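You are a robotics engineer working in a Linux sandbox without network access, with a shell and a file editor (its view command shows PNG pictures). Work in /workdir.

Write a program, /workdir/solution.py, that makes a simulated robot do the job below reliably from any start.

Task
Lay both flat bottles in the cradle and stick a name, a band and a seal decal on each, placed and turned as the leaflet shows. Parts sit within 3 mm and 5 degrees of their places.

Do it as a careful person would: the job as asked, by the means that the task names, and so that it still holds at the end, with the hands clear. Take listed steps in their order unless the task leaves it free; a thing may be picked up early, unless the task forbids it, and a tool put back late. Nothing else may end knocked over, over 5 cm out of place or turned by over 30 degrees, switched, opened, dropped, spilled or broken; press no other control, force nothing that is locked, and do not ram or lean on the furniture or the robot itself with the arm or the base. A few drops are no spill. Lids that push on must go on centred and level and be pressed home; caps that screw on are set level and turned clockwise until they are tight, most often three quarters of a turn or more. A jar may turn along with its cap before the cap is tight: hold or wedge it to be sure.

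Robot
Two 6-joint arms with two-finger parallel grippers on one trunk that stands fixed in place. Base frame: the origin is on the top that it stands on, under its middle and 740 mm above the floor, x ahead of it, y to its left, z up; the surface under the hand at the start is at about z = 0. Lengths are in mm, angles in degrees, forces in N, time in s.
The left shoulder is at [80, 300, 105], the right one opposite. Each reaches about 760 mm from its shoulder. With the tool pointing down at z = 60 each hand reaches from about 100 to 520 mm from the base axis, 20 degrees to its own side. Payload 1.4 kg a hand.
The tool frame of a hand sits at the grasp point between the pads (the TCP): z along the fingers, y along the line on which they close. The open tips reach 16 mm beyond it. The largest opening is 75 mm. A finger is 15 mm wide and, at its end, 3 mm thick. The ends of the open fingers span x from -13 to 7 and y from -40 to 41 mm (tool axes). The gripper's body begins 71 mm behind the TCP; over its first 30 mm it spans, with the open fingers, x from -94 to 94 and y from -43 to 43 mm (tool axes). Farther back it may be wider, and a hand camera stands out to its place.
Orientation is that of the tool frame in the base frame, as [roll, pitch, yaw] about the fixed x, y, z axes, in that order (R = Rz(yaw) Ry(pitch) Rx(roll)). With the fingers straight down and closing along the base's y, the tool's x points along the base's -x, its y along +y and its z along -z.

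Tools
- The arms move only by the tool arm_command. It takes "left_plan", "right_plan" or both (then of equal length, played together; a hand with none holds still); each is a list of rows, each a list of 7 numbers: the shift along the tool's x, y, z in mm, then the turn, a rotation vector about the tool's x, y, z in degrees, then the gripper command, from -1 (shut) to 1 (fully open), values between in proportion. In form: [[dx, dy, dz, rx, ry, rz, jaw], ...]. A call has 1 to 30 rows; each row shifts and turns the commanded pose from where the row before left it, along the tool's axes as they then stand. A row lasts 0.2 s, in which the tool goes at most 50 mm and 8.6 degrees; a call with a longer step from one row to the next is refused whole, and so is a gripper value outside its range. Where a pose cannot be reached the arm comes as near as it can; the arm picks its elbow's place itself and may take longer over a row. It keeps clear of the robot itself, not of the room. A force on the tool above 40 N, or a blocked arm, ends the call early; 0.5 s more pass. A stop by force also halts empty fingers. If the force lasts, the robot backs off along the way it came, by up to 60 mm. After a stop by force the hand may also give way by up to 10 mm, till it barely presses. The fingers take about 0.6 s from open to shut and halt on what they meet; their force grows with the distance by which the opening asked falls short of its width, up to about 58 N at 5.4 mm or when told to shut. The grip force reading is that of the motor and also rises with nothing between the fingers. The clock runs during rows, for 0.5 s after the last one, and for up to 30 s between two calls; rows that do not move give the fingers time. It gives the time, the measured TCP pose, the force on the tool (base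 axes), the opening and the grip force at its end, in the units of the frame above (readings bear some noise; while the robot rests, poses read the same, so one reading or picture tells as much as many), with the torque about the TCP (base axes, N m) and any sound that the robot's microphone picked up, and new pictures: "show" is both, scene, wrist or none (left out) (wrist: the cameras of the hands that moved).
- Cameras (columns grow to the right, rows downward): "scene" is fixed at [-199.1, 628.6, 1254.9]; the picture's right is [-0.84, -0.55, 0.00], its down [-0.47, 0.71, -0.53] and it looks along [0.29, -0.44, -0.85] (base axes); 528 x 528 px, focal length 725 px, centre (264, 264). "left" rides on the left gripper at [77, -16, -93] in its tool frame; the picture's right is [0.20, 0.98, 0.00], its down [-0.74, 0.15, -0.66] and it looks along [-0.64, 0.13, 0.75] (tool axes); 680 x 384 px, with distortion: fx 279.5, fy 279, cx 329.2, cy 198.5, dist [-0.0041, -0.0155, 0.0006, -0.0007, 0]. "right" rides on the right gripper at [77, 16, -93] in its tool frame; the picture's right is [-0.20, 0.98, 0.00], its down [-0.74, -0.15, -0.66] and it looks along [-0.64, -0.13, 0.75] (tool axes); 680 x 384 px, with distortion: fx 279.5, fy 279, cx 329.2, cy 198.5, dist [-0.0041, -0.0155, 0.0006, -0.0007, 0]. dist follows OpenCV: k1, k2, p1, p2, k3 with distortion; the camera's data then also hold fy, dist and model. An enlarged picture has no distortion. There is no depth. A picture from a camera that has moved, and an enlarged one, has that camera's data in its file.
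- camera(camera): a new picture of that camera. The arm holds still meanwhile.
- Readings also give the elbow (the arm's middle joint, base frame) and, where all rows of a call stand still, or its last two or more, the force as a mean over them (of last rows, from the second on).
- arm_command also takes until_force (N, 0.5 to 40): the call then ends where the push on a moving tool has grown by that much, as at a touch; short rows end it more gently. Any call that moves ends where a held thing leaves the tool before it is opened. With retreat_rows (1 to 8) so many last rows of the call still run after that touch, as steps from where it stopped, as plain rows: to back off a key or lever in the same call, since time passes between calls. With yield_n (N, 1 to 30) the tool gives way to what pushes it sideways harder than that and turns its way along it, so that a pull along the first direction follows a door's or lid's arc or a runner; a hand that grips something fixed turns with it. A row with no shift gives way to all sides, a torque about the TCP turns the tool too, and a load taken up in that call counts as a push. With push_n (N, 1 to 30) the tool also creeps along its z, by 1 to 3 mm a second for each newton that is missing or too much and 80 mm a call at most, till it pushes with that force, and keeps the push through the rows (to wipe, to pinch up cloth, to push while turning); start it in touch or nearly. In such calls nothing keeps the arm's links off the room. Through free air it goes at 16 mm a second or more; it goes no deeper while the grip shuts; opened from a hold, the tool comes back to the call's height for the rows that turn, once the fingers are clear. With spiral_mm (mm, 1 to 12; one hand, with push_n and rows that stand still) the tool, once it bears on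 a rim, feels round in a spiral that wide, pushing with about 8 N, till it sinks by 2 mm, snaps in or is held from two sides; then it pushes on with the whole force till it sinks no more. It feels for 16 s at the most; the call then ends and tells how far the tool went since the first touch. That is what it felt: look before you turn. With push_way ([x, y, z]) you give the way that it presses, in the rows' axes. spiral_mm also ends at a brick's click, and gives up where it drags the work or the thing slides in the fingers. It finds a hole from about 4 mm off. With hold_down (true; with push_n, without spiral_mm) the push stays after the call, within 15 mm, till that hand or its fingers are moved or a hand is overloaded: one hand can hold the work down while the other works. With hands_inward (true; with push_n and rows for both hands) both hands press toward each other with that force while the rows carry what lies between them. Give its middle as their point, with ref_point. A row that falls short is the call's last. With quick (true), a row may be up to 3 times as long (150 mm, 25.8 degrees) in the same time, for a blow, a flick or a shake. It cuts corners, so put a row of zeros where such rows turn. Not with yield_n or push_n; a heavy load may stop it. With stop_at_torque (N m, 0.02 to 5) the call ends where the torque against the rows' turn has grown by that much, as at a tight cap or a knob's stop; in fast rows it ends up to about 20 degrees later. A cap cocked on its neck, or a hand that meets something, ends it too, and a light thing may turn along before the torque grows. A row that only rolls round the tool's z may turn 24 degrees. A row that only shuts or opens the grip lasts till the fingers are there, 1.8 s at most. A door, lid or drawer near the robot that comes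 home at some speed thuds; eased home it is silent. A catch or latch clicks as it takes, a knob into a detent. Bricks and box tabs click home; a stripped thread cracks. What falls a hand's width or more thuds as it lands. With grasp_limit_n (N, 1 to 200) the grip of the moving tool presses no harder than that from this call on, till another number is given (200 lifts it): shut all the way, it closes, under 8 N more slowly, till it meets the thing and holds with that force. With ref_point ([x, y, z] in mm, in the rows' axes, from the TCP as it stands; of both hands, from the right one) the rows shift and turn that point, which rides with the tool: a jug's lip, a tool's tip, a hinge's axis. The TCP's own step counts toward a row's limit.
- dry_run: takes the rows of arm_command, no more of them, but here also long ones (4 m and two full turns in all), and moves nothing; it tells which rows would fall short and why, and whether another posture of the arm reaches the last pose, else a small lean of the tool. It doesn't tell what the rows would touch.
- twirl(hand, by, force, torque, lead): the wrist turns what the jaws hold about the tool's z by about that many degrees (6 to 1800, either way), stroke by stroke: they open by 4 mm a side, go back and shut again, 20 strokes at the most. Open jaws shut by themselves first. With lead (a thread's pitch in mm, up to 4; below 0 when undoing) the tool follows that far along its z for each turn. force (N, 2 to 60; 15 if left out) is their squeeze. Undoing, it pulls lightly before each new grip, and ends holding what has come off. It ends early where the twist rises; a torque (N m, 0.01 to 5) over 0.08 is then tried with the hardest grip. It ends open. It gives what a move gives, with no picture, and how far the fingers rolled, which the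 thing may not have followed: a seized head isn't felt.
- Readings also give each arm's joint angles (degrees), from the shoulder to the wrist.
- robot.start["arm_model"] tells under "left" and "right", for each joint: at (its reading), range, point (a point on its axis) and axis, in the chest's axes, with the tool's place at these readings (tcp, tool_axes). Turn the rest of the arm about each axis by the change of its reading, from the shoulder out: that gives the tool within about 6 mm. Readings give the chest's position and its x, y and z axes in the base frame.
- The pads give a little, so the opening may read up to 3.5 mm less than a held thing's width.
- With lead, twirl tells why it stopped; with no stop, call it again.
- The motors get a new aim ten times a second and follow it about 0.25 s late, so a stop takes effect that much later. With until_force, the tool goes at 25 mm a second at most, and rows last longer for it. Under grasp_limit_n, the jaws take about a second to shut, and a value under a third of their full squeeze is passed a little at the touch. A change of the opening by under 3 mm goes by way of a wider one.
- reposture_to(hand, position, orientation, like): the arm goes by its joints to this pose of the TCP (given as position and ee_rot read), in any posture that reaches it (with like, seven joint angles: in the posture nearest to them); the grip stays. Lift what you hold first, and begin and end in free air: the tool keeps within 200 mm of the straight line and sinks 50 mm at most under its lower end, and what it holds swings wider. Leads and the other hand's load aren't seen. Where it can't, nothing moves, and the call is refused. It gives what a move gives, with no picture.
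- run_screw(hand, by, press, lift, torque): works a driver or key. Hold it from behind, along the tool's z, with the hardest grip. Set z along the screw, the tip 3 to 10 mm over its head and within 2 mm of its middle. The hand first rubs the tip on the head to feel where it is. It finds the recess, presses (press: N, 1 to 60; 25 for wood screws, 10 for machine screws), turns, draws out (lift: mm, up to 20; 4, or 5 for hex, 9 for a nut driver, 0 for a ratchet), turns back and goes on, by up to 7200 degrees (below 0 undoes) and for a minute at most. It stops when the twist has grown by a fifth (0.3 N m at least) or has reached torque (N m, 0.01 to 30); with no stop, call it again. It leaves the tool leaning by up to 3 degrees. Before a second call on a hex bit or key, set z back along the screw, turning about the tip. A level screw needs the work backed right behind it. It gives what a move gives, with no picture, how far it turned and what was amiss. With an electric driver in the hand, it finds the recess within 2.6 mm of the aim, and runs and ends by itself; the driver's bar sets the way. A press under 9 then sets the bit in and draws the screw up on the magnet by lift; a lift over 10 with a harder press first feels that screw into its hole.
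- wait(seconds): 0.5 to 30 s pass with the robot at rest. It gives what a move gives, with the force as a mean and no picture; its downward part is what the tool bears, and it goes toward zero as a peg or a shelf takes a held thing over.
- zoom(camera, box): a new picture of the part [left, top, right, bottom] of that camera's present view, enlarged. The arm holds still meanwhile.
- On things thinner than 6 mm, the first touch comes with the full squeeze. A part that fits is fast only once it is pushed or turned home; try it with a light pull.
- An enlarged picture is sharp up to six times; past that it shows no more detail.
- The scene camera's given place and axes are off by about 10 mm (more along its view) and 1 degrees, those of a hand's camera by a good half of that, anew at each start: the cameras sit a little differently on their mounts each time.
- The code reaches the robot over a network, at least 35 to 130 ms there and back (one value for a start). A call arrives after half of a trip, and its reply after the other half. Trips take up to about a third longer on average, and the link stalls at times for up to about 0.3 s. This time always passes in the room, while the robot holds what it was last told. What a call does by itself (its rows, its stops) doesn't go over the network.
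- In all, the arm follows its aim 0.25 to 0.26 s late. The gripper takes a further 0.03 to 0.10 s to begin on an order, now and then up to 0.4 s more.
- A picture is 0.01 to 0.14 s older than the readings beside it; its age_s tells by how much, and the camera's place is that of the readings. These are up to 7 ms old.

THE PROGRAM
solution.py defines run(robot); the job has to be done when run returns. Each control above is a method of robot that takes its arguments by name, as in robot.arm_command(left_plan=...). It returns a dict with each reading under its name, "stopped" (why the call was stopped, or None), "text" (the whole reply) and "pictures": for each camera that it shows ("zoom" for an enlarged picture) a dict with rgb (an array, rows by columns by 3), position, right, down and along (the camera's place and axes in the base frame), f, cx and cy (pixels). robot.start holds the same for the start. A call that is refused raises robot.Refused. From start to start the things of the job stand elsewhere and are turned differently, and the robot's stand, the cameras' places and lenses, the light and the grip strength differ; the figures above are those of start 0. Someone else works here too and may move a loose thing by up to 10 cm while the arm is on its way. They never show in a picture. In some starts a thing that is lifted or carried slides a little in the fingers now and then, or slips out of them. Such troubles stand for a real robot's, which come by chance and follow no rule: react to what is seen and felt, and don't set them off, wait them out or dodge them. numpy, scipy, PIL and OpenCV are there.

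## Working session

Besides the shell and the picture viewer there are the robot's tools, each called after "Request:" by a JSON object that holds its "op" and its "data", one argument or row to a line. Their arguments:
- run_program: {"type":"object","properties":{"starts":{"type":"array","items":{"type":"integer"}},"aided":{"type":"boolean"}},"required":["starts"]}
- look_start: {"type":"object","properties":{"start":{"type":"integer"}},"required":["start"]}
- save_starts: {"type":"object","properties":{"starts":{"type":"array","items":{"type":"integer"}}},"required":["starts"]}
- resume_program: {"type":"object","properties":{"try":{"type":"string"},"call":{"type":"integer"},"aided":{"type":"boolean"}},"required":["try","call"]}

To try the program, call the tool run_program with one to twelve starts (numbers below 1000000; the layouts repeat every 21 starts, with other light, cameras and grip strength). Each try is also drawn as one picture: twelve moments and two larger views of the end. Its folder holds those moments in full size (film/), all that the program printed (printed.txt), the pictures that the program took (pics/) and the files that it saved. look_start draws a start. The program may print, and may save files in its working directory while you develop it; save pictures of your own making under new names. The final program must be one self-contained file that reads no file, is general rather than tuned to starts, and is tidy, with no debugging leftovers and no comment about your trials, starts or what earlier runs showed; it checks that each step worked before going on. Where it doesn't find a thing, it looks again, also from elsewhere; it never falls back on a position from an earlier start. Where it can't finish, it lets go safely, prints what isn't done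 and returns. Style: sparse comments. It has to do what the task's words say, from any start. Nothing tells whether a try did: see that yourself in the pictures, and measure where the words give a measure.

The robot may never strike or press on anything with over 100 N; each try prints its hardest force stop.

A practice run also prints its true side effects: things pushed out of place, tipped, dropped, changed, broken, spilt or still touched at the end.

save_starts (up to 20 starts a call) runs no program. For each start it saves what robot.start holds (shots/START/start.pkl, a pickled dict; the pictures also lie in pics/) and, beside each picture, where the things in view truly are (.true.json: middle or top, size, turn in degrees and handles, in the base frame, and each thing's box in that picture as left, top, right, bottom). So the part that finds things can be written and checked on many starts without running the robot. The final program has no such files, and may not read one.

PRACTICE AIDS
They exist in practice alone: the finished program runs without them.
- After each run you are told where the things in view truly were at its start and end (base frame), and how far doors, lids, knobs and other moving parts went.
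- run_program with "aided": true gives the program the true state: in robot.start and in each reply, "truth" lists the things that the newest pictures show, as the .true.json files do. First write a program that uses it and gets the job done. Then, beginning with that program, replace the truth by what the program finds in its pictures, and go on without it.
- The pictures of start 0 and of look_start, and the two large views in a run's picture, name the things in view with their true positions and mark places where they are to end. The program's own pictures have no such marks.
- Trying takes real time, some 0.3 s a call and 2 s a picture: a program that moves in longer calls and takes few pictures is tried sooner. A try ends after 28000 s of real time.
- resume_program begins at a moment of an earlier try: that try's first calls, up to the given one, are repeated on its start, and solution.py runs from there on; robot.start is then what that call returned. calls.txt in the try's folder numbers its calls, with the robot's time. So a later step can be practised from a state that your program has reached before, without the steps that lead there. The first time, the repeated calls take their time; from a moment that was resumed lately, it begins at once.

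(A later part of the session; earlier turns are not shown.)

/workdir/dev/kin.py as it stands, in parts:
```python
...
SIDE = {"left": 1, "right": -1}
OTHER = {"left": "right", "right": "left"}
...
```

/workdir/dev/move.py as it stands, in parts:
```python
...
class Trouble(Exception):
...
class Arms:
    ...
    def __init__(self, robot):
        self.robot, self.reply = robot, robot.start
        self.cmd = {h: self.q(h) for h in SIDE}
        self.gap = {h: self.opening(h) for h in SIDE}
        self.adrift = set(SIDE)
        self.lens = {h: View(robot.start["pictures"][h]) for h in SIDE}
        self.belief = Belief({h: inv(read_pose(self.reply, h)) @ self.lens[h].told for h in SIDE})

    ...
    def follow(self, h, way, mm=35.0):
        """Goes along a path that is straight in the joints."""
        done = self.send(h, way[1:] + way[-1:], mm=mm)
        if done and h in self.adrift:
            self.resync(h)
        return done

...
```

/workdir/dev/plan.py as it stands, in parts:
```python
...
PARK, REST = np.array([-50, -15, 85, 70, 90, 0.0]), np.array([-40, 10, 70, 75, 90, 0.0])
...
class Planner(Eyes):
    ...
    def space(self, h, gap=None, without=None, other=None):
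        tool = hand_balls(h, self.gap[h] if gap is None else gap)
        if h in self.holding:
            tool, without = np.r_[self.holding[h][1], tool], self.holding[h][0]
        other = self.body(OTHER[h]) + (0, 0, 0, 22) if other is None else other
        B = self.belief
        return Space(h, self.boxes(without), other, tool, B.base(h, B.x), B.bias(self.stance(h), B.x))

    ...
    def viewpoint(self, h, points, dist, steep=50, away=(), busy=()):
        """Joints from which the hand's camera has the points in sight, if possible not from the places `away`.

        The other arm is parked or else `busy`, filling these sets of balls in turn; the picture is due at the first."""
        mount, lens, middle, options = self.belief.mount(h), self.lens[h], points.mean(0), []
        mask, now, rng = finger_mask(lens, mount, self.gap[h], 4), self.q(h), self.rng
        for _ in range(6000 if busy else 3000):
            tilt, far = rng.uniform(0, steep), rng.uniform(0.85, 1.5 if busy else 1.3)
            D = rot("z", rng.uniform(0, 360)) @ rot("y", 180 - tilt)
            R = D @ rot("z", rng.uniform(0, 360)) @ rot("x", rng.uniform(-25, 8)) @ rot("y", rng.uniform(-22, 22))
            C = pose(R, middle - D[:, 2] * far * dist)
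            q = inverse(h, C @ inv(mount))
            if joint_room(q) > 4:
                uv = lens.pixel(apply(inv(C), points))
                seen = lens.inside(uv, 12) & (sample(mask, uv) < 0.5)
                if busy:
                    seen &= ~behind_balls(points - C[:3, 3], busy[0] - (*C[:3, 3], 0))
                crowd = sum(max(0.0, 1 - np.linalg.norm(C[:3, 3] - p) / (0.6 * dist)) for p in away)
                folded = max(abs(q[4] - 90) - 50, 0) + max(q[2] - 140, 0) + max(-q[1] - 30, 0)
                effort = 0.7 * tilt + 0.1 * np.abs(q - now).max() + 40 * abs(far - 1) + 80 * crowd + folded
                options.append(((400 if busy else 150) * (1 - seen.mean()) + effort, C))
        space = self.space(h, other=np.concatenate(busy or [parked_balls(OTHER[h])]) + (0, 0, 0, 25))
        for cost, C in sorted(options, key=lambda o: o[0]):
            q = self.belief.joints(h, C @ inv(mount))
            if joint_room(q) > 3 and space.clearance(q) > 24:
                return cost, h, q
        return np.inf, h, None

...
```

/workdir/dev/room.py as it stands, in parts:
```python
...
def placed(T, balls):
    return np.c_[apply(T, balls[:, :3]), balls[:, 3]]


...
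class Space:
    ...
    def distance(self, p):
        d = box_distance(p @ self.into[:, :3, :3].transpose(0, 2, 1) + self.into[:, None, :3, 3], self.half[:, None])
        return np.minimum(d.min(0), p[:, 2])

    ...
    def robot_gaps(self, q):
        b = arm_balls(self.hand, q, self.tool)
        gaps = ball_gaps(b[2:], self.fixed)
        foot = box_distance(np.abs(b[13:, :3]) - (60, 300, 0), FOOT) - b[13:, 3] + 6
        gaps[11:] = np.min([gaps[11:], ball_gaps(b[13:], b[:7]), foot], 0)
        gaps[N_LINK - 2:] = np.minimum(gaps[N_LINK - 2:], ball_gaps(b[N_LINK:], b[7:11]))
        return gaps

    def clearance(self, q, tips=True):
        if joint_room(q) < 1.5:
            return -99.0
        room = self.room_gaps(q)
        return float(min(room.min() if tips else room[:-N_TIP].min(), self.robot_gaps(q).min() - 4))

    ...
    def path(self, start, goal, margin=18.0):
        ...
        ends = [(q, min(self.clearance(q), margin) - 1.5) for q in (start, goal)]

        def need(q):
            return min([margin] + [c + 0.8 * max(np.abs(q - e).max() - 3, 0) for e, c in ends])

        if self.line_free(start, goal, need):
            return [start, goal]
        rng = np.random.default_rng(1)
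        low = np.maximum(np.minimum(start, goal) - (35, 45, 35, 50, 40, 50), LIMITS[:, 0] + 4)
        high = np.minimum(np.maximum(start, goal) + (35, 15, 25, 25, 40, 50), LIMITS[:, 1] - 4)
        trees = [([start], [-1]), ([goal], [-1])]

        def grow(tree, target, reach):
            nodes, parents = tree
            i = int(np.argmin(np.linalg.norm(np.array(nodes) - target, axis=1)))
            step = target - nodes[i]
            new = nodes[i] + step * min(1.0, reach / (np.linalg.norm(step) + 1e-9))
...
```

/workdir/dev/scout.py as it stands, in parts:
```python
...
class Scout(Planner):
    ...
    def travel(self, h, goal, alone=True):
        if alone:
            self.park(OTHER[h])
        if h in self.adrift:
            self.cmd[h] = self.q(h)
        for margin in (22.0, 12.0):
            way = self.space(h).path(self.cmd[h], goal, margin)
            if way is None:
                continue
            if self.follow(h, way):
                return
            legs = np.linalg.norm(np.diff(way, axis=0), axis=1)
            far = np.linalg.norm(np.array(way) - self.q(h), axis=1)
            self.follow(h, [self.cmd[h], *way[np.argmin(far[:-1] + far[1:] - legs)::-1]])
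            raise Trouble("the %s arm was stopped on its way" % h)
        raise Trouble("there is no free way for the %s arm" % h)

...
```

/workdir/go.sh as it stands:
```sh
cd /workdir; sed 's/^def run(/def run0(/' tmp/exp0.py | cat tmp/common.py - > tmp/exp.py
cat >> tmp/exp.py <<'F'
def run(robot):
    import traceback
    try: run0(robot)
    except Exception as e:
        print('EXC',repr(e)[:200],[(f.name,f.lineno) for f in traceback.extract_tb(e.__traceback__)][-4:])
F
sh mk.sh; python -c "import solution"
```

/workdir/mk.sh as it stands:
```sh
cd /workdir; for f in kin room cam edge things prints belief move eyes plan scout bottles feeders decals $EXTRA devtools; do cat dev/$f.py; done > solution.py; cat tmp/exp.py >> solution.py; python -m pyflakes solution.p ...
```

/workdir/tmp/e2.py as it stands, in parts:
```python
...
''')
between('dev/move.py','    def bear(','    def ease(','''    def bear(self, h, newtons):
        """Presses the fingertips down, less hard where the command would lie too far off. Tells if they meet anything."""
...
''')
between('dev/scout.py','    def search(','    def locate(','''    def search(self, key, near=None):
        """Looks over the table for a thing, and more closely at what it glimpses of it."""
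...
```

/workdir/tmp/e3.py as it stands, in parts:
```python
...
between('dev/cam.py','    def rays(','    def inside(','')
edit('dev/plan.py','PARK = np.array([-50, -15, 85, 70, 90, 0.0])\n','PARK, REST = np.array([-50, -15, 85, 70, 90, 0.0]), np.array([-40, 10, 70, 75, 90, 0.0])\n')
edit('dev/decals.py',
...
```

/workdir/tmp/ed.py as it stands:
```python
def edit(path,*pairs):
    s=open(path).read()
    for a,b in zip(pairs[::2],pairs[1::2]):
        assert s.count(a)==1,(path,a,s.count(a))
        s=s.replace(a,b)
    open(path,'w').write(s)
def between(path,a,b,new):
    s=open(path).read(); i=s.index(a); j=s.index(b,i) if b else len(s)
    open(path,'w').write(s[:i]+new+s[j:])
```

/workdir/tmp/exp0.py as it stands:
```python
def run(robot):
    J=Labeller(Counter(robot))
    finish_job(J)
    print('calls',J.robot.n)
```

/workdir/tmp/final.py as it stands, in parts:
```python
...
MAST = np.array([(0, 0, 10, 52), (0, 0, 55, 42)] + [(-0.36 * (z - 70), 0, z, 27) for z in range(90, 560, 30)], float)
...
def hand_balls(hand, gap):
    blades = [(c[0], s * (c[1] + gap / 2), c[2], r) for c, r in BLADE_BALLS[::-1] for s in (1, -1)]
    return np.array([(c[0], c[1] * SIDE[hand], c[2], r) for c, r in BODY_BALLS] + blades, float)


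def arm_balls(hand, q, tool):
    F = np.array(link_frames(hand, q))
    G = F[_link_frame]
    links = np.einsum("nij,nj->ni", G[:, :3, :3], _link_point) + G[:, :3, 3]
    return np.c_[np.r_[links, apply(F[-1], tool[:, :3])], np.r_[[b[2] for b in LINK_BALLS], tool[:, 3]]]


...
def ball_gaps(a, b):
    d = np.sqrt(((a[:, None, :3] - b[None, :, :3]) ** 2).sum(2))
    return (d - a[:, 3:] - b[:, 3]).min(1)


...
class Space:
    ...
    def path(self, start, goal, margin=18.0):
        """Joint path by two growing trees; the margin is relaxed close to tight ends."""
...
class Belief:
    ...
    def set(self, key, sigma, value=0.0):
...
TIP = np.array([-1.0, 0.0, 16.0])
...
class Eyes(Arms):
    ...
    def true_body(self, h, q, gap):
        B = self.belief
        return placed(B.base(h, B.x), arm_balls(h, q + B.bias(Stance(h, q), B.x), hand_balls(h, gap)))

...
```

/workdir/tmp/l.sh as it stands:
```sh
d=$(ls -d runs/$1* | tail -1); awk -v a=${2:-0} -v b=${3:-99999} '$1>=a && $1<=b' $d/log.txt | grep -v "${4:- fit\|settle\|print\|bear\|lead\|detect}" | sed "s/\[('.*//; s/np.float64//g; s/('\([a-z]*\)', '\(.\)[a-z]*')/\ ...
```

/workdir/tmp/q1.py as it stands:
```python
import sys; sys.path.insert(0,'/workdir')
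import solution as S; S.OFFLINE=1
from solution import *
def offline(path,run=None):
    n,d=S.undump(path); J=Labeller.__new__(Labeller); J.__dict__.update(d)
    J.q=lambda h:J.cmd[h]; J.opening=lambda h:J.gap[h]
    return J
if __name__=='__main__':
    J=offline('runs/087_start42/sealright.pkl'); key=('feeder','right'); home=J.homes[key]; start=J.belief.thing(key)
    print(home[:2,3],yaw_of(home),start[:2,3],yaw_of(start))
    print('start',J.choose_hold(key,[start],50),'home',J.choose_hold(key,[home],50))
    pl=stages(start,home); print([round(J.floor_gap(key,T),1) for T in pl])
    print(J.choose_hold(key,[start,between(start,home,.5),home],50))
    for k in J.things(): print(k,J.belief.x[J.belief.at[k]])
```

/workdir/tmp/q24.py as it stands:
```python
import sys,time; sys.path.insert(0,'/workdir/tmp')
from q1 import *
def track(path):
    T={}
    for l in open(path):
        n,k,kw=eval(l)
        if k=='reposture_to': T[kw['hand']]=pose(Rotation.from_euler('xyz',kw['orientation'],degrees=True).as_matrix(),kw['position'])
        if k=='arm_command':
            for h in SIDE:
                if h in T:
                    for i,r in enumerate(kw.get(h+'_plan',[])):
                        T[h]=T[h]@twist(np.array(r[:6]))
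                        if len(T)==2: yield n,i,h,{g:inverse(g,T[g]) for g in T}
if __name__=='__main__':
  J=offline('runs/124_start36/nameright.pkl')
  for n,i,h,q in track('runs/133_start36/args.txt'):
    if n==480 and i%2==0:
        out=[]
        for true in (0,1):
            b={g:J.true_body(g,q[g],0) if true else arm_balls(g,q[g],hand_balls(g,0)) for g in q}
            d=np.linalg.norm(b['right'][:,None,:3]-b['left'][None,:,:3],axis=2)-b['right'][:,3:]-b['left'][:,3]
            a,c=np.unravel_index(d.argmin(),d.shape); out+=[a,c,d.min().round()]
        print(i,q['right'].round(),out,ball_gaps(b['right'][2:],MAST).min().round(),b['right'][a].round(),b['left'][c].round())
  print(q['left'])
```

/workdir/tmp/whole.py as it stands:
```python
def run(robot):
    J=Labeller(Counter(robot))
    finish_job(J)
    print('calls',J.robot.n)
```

```bash
cd /workdir; sed -n 108,135p dev/bottles.py; cat > tmp/q27.py <<'E'
import sys; sys.path.insert(0,'/workdir/tmp')
from q24 import *
np.set_printoptions(precision=1,suppress=True,linewidth=200)
J=offline('runs/139_start141/nameright.pkl')
for n,i,h,q in track('runs/139_start141/args.txt'):
    if n in (357,359,360,361) and (n!=357 or i%5==0):
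        b=arm_balls(h,q[h],hand_balls(h,0)); t=J.true_body(h,q[h],0); o=J.true_body(OTHER[h],q[OTHER[h]],0)
        m=ball_gaps(b[2:],MAST); mt=ball_gaps(t[2:],MAST); mo=ball_gaps(t[2:],o)
        print(n,i+1,q[h],m.min().round(),m.argmin()+2,mt.min().round(),mt.argmin()+2,'other',mo.min().round(),mo.argmin()+2, q[OTHER[h]].round())
E
python tmp/q27.py | cut -c1-200 | awk 'NR<=16 || NR%3==0' | head -48; python tmp/q26.py 139_start129 bottles 218 | tail -n +10 | cut -c1-200; sh tmp/l.sh 139_start129 200 222 ' fit\|settle\|print\|bear\|detect\|try\|lead\|stops so far' | cut -c1-200
```

```text
        self.grip(h, 75)
        del self.holding[h]
        B.forget(held)
        B.set(key, (1.5, 1.5, 1), (T[0, 3], T[1, 3], yaw_of(T)))
        B.rest[key] = float(place[2, 3])
        self.glide(h, [shifted(self.tool(h), z=HOVER)], 8)

    def free_hands(self):
        """Rises from wherever a step has failed; only a decal is kept hold of."""
        for h in SIDE:
            if h in self.holding and self.holding[h][0][0] == "bottle":
                self.grip(h, 75)
                del self.holding[h]
                self.belief.forget(("held", h))
            for _ in range(6):
                if self.space(h).clearance(self.q(h)) > 15:
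                    break
                try:
                    self.glide(h, [shifted(self.tool(h), z=12)], 6)
                except Trouble:
                    break
357 1 [ 99.9  38.7  74.2  43.5 140.9 -35.6] 36.0 10 20.0 10 other 22.0 21 [-50. -15.  85.  70.  90.  -0.]
357 6 [ 99.7  38.4  72.5  45.6 139.4 -34.7] 39.0 10 21.0 10 other 19.0 21 [-50. -15.  85.  70.  90.  -0.]
357 11 [ 99.5  37.8  70.3  48.1 139.3 -35.8] 41.0 10 24.0 10 other 16.0 15 [-50. -15.  85.  70.  90.  -0.]
359 1 [101.3  37.4  70.6  50.6 140.8 -38.4] 32.0 10 14.0 10 other 26.0 21 [-50. -15.  85.  70.  90.  -0.]
359 2 [103.1  37.2  71.9  51.9 142.4 -41.1] 21.0 10 4.0 10 other 38.0 21 [-50. -15.  85.  70.  90.  -0.]
359 3 [104.8  37.   73.2  53.1 144.  -43.7] 11.0 10 -7.0 10 other 53.0 21 [-50. -15.  85.  70.  90.  -0.]
359 4 [105.3  32.9  71.9  54.6 142.7 -43.7] 18.0 11 -1.0 10 other 49.0 15 [-50. -15.  85.  70.  90.  -0.]
359 5 [105.8  29.1  70.7  55.8 141.5 -43.7] 18.0 11 1.0 11 other 40.0 15 [-50. -15.  85.  70.  90.  -0.]
359 6 [106.2  25.4  69.5  57.2 140.3 -43.7] 22.0 12 4.0 11 other 35.0 21 [-50. -15.  85.  70.  90.  -0.]
359 7 [106.7  21.6  68.3  58.5 139.1 -43.7] 19.0 12 3.0 12 other 31.0 21 [-50. -15.  85.  70.  90.  -0.]
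359 8 [107.1  17.8  67.1  59.7 137.9 -43.7] 22.0 12 3.0 12 other 42.0 21 [-50. -15.  85.  70.  90.  -0.]
359 9 [105.3  17.3  68.5  60.9 135.5 -38.2] 32.0 12 13.0 12 other 40.0 21 [-50. -15.  85.  70.  90.  -0.]
359 10 [103.4  16.6  69.9  62.  133.  -32.7] 40.0 16 22.0 12 other 42.0 21 [-50. -15.  85.  70.  90.  -0.]
359 11 [101.6  16.   71.3  63.1 130.5 -27.2] 47.0 16 31.0 12 other 48.0 21 [-50. -15.  85.  70.  90.  -0.]
359 12 [ 99.7  15.4  72.8  64.3 128.1 -21.7] 54.0 16 40.0 12 other 50.0 15 [-50. -15.  85.  70.  90.  -0.]
359 13 [ 97.8  14.8  74.2  65.4 125.6 -16.2] 62.0 16 48.0 16 other 46.0 15 [-50. -15.  85.  70.  90.  -0.]
359 15 [ 94.1  13.7  77.   67.6 120.7  -5.3] 78.0 16 58.0 35 other 44.0 15 [-50. -15.  85.  70.  90.  -0.]
359 18 [ 88.6  11.9  81.2  71.1 113.3  11.2] 73.0 35 46.0 35 other 58.0 15 [-50. -15.  85.  70.  90.  -0.]
359 21 [ 83.   10.1  85.5  74.4 106.   27.7] 58.0 35 32.0 35 other 88.0 15 [-50. -15.  85.  70.  90.  -0.]
359 24 [77.4  8.3 89.7 77.8 98.6 44.2] 45.0 35 21.0 35 other 126.0 15 [-50. -15.  85.  70.  90.  -0.]
359 27 [71.9  6.5 94.  81.2 91.2 60.7] 41.0 35 23.0 35 other 168.0 15 [-50. -15.  85.  70.  90.  -0.]
360 1 [71.9  6.5 94.  81.3 91.2 60.7] 41.0 35 23.0 35 other 168.0 15 [-50. -15.  85.  70.  90.  -0.]
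360 4 [77.4  8.2 89.7 78.  98.6 44.4] 45.0 35 21.0 35 other 126.0 15 [-50. -15.  85.  70.  90.  -0.]
360 7 [ 83.   10.   85.4  74.8 105.9  28.1] 58.0 35 32.0 35 other 89.0 15 [-50. -15.  85.  70.  90.  -0.]
360 10 [ 88.5  11.8  81.   71.6 113.3  11.7] 73.0 35 46.0 35 other 60.0 15 [-50. -15.  85.  70.  90.  -0.]
360 13 [ 94.   13.6  76.6  68.4 120.6  -4.6] 78.0 16 58.0 35 other 45.0 15 [-50. -15.  85.  70.  90.  -0.]
360 16 [ 99.5  15.4  72.2  65.3 128.  -20.9] 55.0 16 41.0 12 other 51.0 15 [-50. -15.  85.  70.  90.  -0.]
360 19 [105.1  17.2  67.7  62.3 135.4 -37.2] 33.0 16 15.0 12 other 42.0 21 [-50. -15.  85.  70.  90.  -0.]
360 22 [106.   25.2  68.8  58.7 140.2 -42.6] 24.0 12 6.0 11 other 34.0 21 [-50. -15.  85.  70.  90.  -0.]
360 25 [104.7  36.7  72.7  54.7 143.7 -42.5] 13.0 10 -5.0 10 other 53.0 21 [-50. -15.  85.  70.  90.  -0.]
360 28 [ 99.3  37.2  69.   50.7 139.1 -34.7] 44.0 10 26.0 10 other 13.0 15 [-50. -15.  85.  70.  90.  -0.]
361 2 [-50. -13.  81.  72.  90.  -0.] 213.0 7 206.0 7 other 20.0 5 [ 99.  37.  69.  51. 139. -35.]
218 10 left [-25.2 -11.3 127.8  73.4  70.5  35.9] mast 227.0 7 [ 31. 286. 364.  60.] foot 130.0 56 [219. 284.  85.   6.] own 78.0 rob 78.0 room 44.0 57
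218 11 left [-22.7 -11.  132.1  73.8  68.6  39.4] mast 229.0 7 [ 32. 288. 364.  60.] foot 112.0 56 [203. 262.  77.   6.] own 62.0 rob 62.0 room 18.0 57
218 12 left [-20.3 -10.6 136.4  74.1  66.6  43. ] mast 231.0 7 [ 33. 290. 364.  60.] foot 93.0 56 [185. 242.  70.   6.] own 47.0 rob 47.0 room 1.0 57
218 13 left [-17.8 -10.2 140.6  74.4  64.7  46.6] mast 226.0 56 [165. 224.  65.   6.] foot 73.0 56 [165. 224.  65.   6.] own 34.0 rob 34.0 room -14.0 57
218 14 left [-17.8 -10.2 140.6  74.4  64.7  46.6] mast 226.0 56 [165. 224.  65.   6.] foot 73.0 56 [165. 224.  65.   6.] own 34.0 rob 34.0 room -14.0 57
201 push -7 0 [-3. -7.] 2.5 [-0.3, 0.2, 0.1] [-0.4 -0.4 0.2 0.7]
202 push 2 0 [4. 1.] 4.0 [-1.8, -3.3, -1.7] [-3.8 -1.9 1. 1.1]
203 push 2 0 [4. 1.] 4.0 [-2.3, -6.6, -1.3] [-4.8 -1. 0.9 0.3]
204 push 2 0 [5. 1.] 5.5 [-3.6, -8.3, 1.4] [-5.1 -0.7 0.9 0.2]
205 push 3 0 [5. 2.] 7.0 [-6.0, -9.9, -0.9] [-5.3 -0.7 0.9 0.2]
206 push 3 0 [6. 2.] 8.5 [-5.6, -11.3, -1.9] [-5. -0.7 0.8 0.4]
207 push 4 0 [6. 2.] 10.0 [-6.2, -12.6, -2.5] [-5.1 -0.7 0.9 0.5]
208 TEXT stopped in row 4 (right hand): the arm was blocked (hand on something outside); the commanded pose is now the measured one
208 stopped: stopped in row 4 (right hand): the arm was blocked (hand on something outside); the commanded pose is now the measured one
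210 conveyed [131.22 143.95 -20.9 ] []
211 TROUBLE the feeder doesn't slide
215 slid Push(hand='right', spot=3) [2.96 0.2 ] [131.44 148.46 -21.3 ] []
215 effort left inf 14.970586255407525 [131.44 148.46 -21.3 ]
215 better place 19.765626014237476 Hold(hand='left', end=1, tilt=55) (array([290. , 173.46]), -24.000000000000004)
218 TEXT left hand out of reach, approached as far as the arm can: row 13 (row 13: the arm would meet the robot's body; short by 7.0 mm and 2.0 degrees)
218 stopped: text
220 TROUBLE the left arm was stopped on its way
```

```bash
cd /workdir; cat > tmp/e1.py <<'E'
import sys; sys.path.insert(0,'/workdir/tmp')
from ed import *
between('dev/room.py','    def clearance(self, q, tips=True):','        low = np.maximum(np.minimum','''    def clearances(self, q):
        """From the room, the robot as it reckons itself, the true mast, and the wrist's from the first joint's axis."""
        b = placed(self.base, arm_balls(self.hand, q + self.bias, self.tool)[2:])
        upper, fore, wrist = np.radians(np.cumsum(q[1:4]))
        out = 264 * math.sin(upper) + 245 * math.sin(fore) - 60 * math.cos(fore) + 74 * math.sin(wrist)
        return np.array([(self.distance(b[:, :3]) - b[:, 3]).min(), self.robot_gaps(q).min() - 4,
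                         ball_gaps(b, MAST).min() + 4, out - 13])

    def line_free(self, a, b, need):
        n = int(np.abs((b - a) * (1, 1, 1, 0.7, 0.5, 0.4)).max() / 1.6) + 1
        qs = [a + (b - a) * k / n for k in sorted(range(1, n + 1), key=lambda k: -(k & -k))]
        return all(np.all(self.clearances(q) >= need(q)) for q in qs)

    def path(self, start, goal, margin, rng):
        """Joint path by two growing trees; close to an end, each clearance may be as tight as it is there."""
        ends = [(q, np.minimum(self.clearances(q), margin) - 1.5) for q in (start, goal)]

        def need(q):
            return np.minimum(margin, np.minimum(*[c + 0.8 * max(np.abs(q - e).max() - 3, 0) for e, c in ends]))

        if self.line_free(start, goal, need):
            return [start, goal]
''')
edit('dev/plan.py','space.clearance(q) > 24','space.clearances(q).min() > 24')
edit('dev/bottles.py','self.space(h).clearance(self.q(h)) > 15','self.space(h).clearances(self.q(h))[:2].min() > 15')
between('dev/scout.py','        for margin in (22.0, 12.0):','        raise Trouble("there is no free way','''        space = self.space(h)
        for margin in (22 + 10 * self.stops[h], 22, 12, 6)[not self.stops[h]:]:
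            way = space.path(self.cmd[h], goal, margin, self.rng)
            if way is None:
                continue
            if self.follow(h, way):
                self.stops[h] = 0
                return
            self.stops[h] += 1
            if self.reply["stopped"] or space.clearances(self.q(h)).min() < 12:
                legs = np.linalg.norm(np.diff(way, axis=0), axis=1)
                far = np.linalg.norm(np.array(way) - self.q(h), axis=1)
                self.follow(h, [self.cmd[h], *way[np.argmin(far[:-1] + far[1:] - legs)::-1]])
            raise Trouble("the %s arm was stopped on its way" % h)
''')
edit('dev/move.py','        self.adrift = set(SIDE)\n','        self.adrift, self.stops = set(SIDE), dict.fromkeys(SIDE, 0)\n')
E
cat tmp/ed.py; python tmp/e1.py; sed -n 60,135p dev/room.py; cat dev/devtools.py | head -80
```

```text
def edit(path,*pairs):
    s=open(path).read()
    for a,b in zip(pairs[::2],pairs[1::2]):
        assert s.count(a)==1,(path,a,s.count(a))
        s=s.replace(a,b)
    open(path,'w').write(s)
def between(path,a,b,new):
    s=open(path).read(); i=s.index(a); j=s.index(b,i) if b else len(s)
    open(path,'w').write(s[:i]+new+s[j:])
    def distance(self, p):
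        d = box_distance(p @ self.into[:, :3, :3].transpose(0, 2, 1) + self.into[:, None, :3, 3], self.half[:, None])
        return np.minimum(d.min(0), p[:, 2])

    def room_gaps(self, q):
        b = arm_balls(self.hand, q + self.bias, self.tool)[2:]
        return self.distance(apply(self.base, b[:, :3])) - b[:, 3]

    def robot_gaps(self, q):
        b = arm_balls(self.hand, q, self.tool)
        gaps = ball_gaps(b[2:], self.fixed)
        foot = box_distance(np.abs(b[13:, :3]) - (60, 300, 0), FOOT) - b[13:, 3] + 6
        gaps[11:] = np.min([gaps[11:], ball_gaps(b[13:], b[:7]), foot], 0)
        gaps[N_LINK - 2:] = np.minimum(gaps[N_LINK - 2:], ball_gaps(b[N_LINK:], b[7:11]))
        return gaps

    def clearances(self, q):
        """From the room, the robot as it reckons itself, the true mast, and the wrist's from the first joint's axis."""
        b = placed(self.base, arm_balls(self.hand, q + self.bias, self.tool)[2:])
        upper, fore, wrist = np.radians(np.cumsum(q[1:4]))
        out = 264 * math.sin(upper) + 245 * math.sin(fore) - 60 * math.cos(fore) + 74 * math.sin(wrist)
        return np.array([(self.distance(b[:, :3]) - b[:, 3]).min(), self.robot_gaps(q).min() - 4,
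                         ball_gaps(b, MAST).min() + 4, out - 13])

    def line_free(self, a, b, need):
        n = int(np.abs((b - a) * (1, 1, 1, 0.7, 0.5, 0.4)).max() / 1.6) + 1
        qs = [a + (b - a) * k / n for k in sorted(range(1, n + 1), key=lambda k: -(k & -k))]
        return all(np.all(self.clearances(q) >= need(q)) for q in qs)

    def path(self, start, goal, margin, rng):
        """Joint path by two growing trees; close to an end, each clearance may be as tight as it is there."""
        ends = [(q, np.minimum(self.clearances(q), margin) - 1.5) for q in (start, goal)]

        def need(q):
            return np.minimum(margin, np.minimum(*[c + 0.8 * max(np.abs(q - e).max() - 3, 0) for e, c in ends]))

        if self.line_free(start, goal, need):
            return [start, goal]
        low = np.maximum(np.minimum(start, goal) - (35, 45, 35, 50, 40, 50), LIMITS[:, 0] + 4)
        high = np.minimum(np.maximum(start, goal) + (35, 15, 25, 25, 40, 50), LIMITS[:, 1] - 4)
        trees = [([start], [-1]), ([goal], [-1])]

        def grow(tree, target, reach):
            nodes, parents = tree
            i = int(np.argmin(np.linalg.norm(np.array(nodes) - target, axis=1)))
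            step = target - nodes[i]
            new = nodes[i] + step * min(1.0, reach / (np.linalg.norm(step) + 1e-9))
            if not self.line_free(nodes[i], new, need):
                return False
            nodes.append(new)
            parents.append(i)
            return True

        def chain(tree):
            i, out = len(tree[0]) - 1, []
            while i >= 0:
                out.append(tree[0][i])
                i = tree[1][i]
            return out

        for k in range(900):
            a, b = trees[k % 2], trees[1 - k % 2]
            if grow(a, rng.uniform(low, high), rng.choice((12, 30, 60))) and grow(b, a[0][-1], 1e3):
                way = chain(trees[0])[::-1] + chain(trees[1])[1:]
                break
        else:
            return None
        for _ in range(25):
            if len(way) < 3:
                break
            i, j = sorted(rng.choice(len(way) - 1, 2, replace=False))
            a, b = (way[n] + (way[n + 1] - way[n]) * rng.choice((0, rng.random(), 1)) for n in (i, j))
            if self.line_free(a, b, need):
                way = way[:i + 1] + [a, b] + way[j + 1:]
                way = [q for n, q in enumerate(way) if n == 0 or np.abs(q - way[n - 1]).max() > 1e-6]
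        return way


_log = []
_ctr = [None]


def note(*a):
    if __name__ == "builtins" or globals().get("OFFLINE"):
        return print(*a)
    with open("log.txt", "a") as f:
        print(_ctr[0].n if _ctr[0] else "", *a, file=f)
    if str(a[0]).startswith("TROUBLE"):
        print(_ctr[0].n if _ctr[0] else "", *a)


def overlay(E, v, reach=3):
    B = E.belief
    im = v.rgb[..., ::-1].copy()
    for s, p, n, uv in B.contours(v, [s for k in E.things(v.stance.hand) for s in E.solids(k)], B.x):
        off, st = find_edges(colour_map(v, s.colour), uv, n, reach, s.least)
        for u, o, t in zip(uv, off, st):
            cv2.circle(im, tuple((u * 16).round().astype(int)), 14, (0, 255, 0) if t > 0 and abs(o) < 1.1 else (0, 255, 255) if t > 0 else (255, 0, 255), -1, cv2.LINE_AA, 4)
    return im


def keep(name, rgb):
    import os
    os.makedirs("ov", exist_ok=True)
    cv2.imwrite("ov/%03d%s.jpg" % (_ctr[0].n if _ctr[0] else 0, name), np.clip(rgb, 0, 255).astype(np.uint8)[..., ::-1] if rgb.ndim == 3 else np.clip(rgb, 0, 255).astype(np.uint8))


def _update(self, view, keys=None, _f=Eyes.update):
    out = _f(self, view, keys)
    if _ctr[0]:
        keep("", overlay(self, view)[..., ::-1])
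    return out


Eyes.update = _update


def dump(name, obj):
    import pickle

    class P(pickle.Pickler):
        def persistent_id(self, o):
            return o.__name__ if isinstance(o, type) and o in (Belief, View, Stance, globals().get("Pinch"), globals().get("Grasp"), globals().get("Print"), globals().get("Hold"), globals().get("Push")) else None
    with open(name + ".pkl", "wb") as f:
        P(f).dump(obj)


def undump(path):
    import pickle

    class U(pickle.Unpickler):
        def persistent_load(self, n):
            return globals()[n]
    out = U(open(path, "rb")).load()
    if isinstance(out[1], dict) and ("left", "backlash") not in out[1]["belief"].at:
        for h in SIDE:
            out[1]["belief"].set((h, "backlash"), (0.01, 0.22, 0.01, 0.12, 0.12, 0.01))
    return out


class Counter:
    def __init__(self, robot, n=0):
        self._r, self.n, self.truth = robot, n, {}
        _ctr[0] = self

    def __getattr__(self, k):
        a = getattr(self._r, k)
        if k in ("start", "Refused"):
            return a

        def f(**kw):
            self.n += 1
            with open("args.txt", "a") as out:
                print(repr((self.n, k, kw)), file=out)
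            r = a(**kw)
            self.truth = r.get("truth") or self.truth
```

```bash
cd /workdir; cp tmp/whole.py tmp/exp0.py; sh go.sh; cat > tmp/q28.py <<'E'
import sys,time; sys.path.insert(0,'/workdir/tmp')
from q24 import *
np.set_printoptions(precision=1,suppress=True,linewidth=200)
def test(run,pkl,h,a,b,decal):
    J=offline(f'runs/{run}/{pkl}.pkl'); J.cmd[OTHER[h]]=PARK.copy(); J.gap[h]=0
    J.holding[h]=decal,np.array([(*(TIP+np.array([0,0,1])*s),13) for s in (8,20)])
    sp=J.space(h); a,b=np.array(a,float),np.array(b,float)
    print(sp.clearances(a),sp.clearances(b))
    for m in (32,22,12):
      for k in range(3):
        t=time.time(); w=sp.path(a,b,m,np.random.default_rng(k))
        if w is None: print(m,None,round(time.time()-t,1)); continue
        c=np.array([sp.clearances(p+(q-p)*s) for p,q in zip(w,w[1:]) for s in np.linspace(0,1,30)])
        print(m,len(w),c.min(0),round(time.time()-t,1))
test('139_start133','bandright','left',[119.3,-3.6,130.4,85.8,137,-116.6],[44.4,20.6,89.8,78.4,51.7,-13.1],('seal','left'))
test('139_start141','nameright','right',[99.5,37.8,70.3,48.1,139.3,-35.8],[70,5.9,95.4,82.3,88.8,66.2],('band','left'))
E
python tmp/q28.py
```

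```text
[ 17.7  13.2  24.3 162.7] [ 20.8  94.1 135.2 319.1]
32 6 [ 17.7  13.2  24.3 109.6] 0.4
32 5 [ 17.7  13.2  24.  102.2] 1.0
32 None 1.6
22 8 [17.7 13.2 24.3 80. ] 0.3
22 9 [17.7 13.2 24.3 84.6] 1.1
22 6 [ 17.7  13.2  24.3 132.7] 1.4
12 5 [14.4 13.2 24.3 45. ] 0.3
12 9 [ 17.7  13.2  24.3 116.9] 0.7
12 7 [16.7 13.2 24.3 80.8] 0.5
[ 23.6  -7.4  28.1 430.2] [ 29.5  39.9  32.6 261.5]
32 None 1.8
32 6 [ 23.6  -7.4  28.1 261.5] 1.6
32 None 1.7
22 None 1.8
22 8 [ 23.6  -7.4  24.1 261.5] 1.6
22 None 1.8
12 6 [ 23.5  -7.4  16.4 176.3] 1.3
12 5 [ 20.3  -7.4  16.7 261.5] 1.3
12 4 [ 23.6  -7.4  13.  164.6] 1.0
```

```bash
cd /workdir; sed -i 's/for k in range(900):/for k in range(2000):/' dev/room.py; cp tmp/whole.py tmp/exp0.py; sh go.sh; rm -rf dev_bak10; cp -r dev dev_bak10; python -c "import ast;ast.parse(open('solution.py').read())"; tail -20 solution.py
```

```text
    v=J.shoot(OTHER[h],patch(J.on_bottle(decal)@pose(None,(-6,0,0)),a,12,6)); keep('side_'+tag,v.rgb)
    t=truth(J,decal[0]); p=J.tool(h)[:3,3]; t=min(t,key=lambda x:np.linalg.norm(np.array(x[1])-p)) if t else None
    F=fold_frame(J.on_bottle(decal),decal[0]); f=J.prints[decal].find(v,inv(J.belief.camera(v))@J.on_bottle(decal),held=True,reach=12)
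    note('side',tag,t and (np.array(t[1]).astype(int).tolist(),t[2],t[3]),'gap',J.opening(h),'tip',apply(inv(F)@J.tool(h),TIP).round(1),'seen',round(f[0],2),f[1],round(f[2],1))
def step(J,decal,h,d,n,tag='',pic=True):
    F=fold_frame(J.on_bottle(decal),decal[0])
    for k in range(n):
        T=shifted(forward(h,J.cmd[h]),*(F[:3,:3]@np.array(d,float))); q=inverse(h,T); J.send(h,[(q+J.cmd[h])/2,q,q,q])
        if pic: side(J,'%s%d'%(tag,k),decal,h); note('      F',(F[:3,:3].T@J.reply[h+'_ft_force']).round(1))
def variant():
    n=int(open('/workdir/tmp/variant').read()); open('/workdir/tmp/variant','w').write(str(n+1)); note('VARIANT',n); return n
def run0(robot):
    J=Labeller(Counter(robot))
    finish_job(J)
    print('calls',J.robot.n)
def run(robot):
    import traceback
    try: run0(robot)
    except Exception as e:
        print('EXC',repr(e)[:200],[(f.name,f.lineno) for f in traceback.extract_tb(e.__traceback__)][-4:])
```

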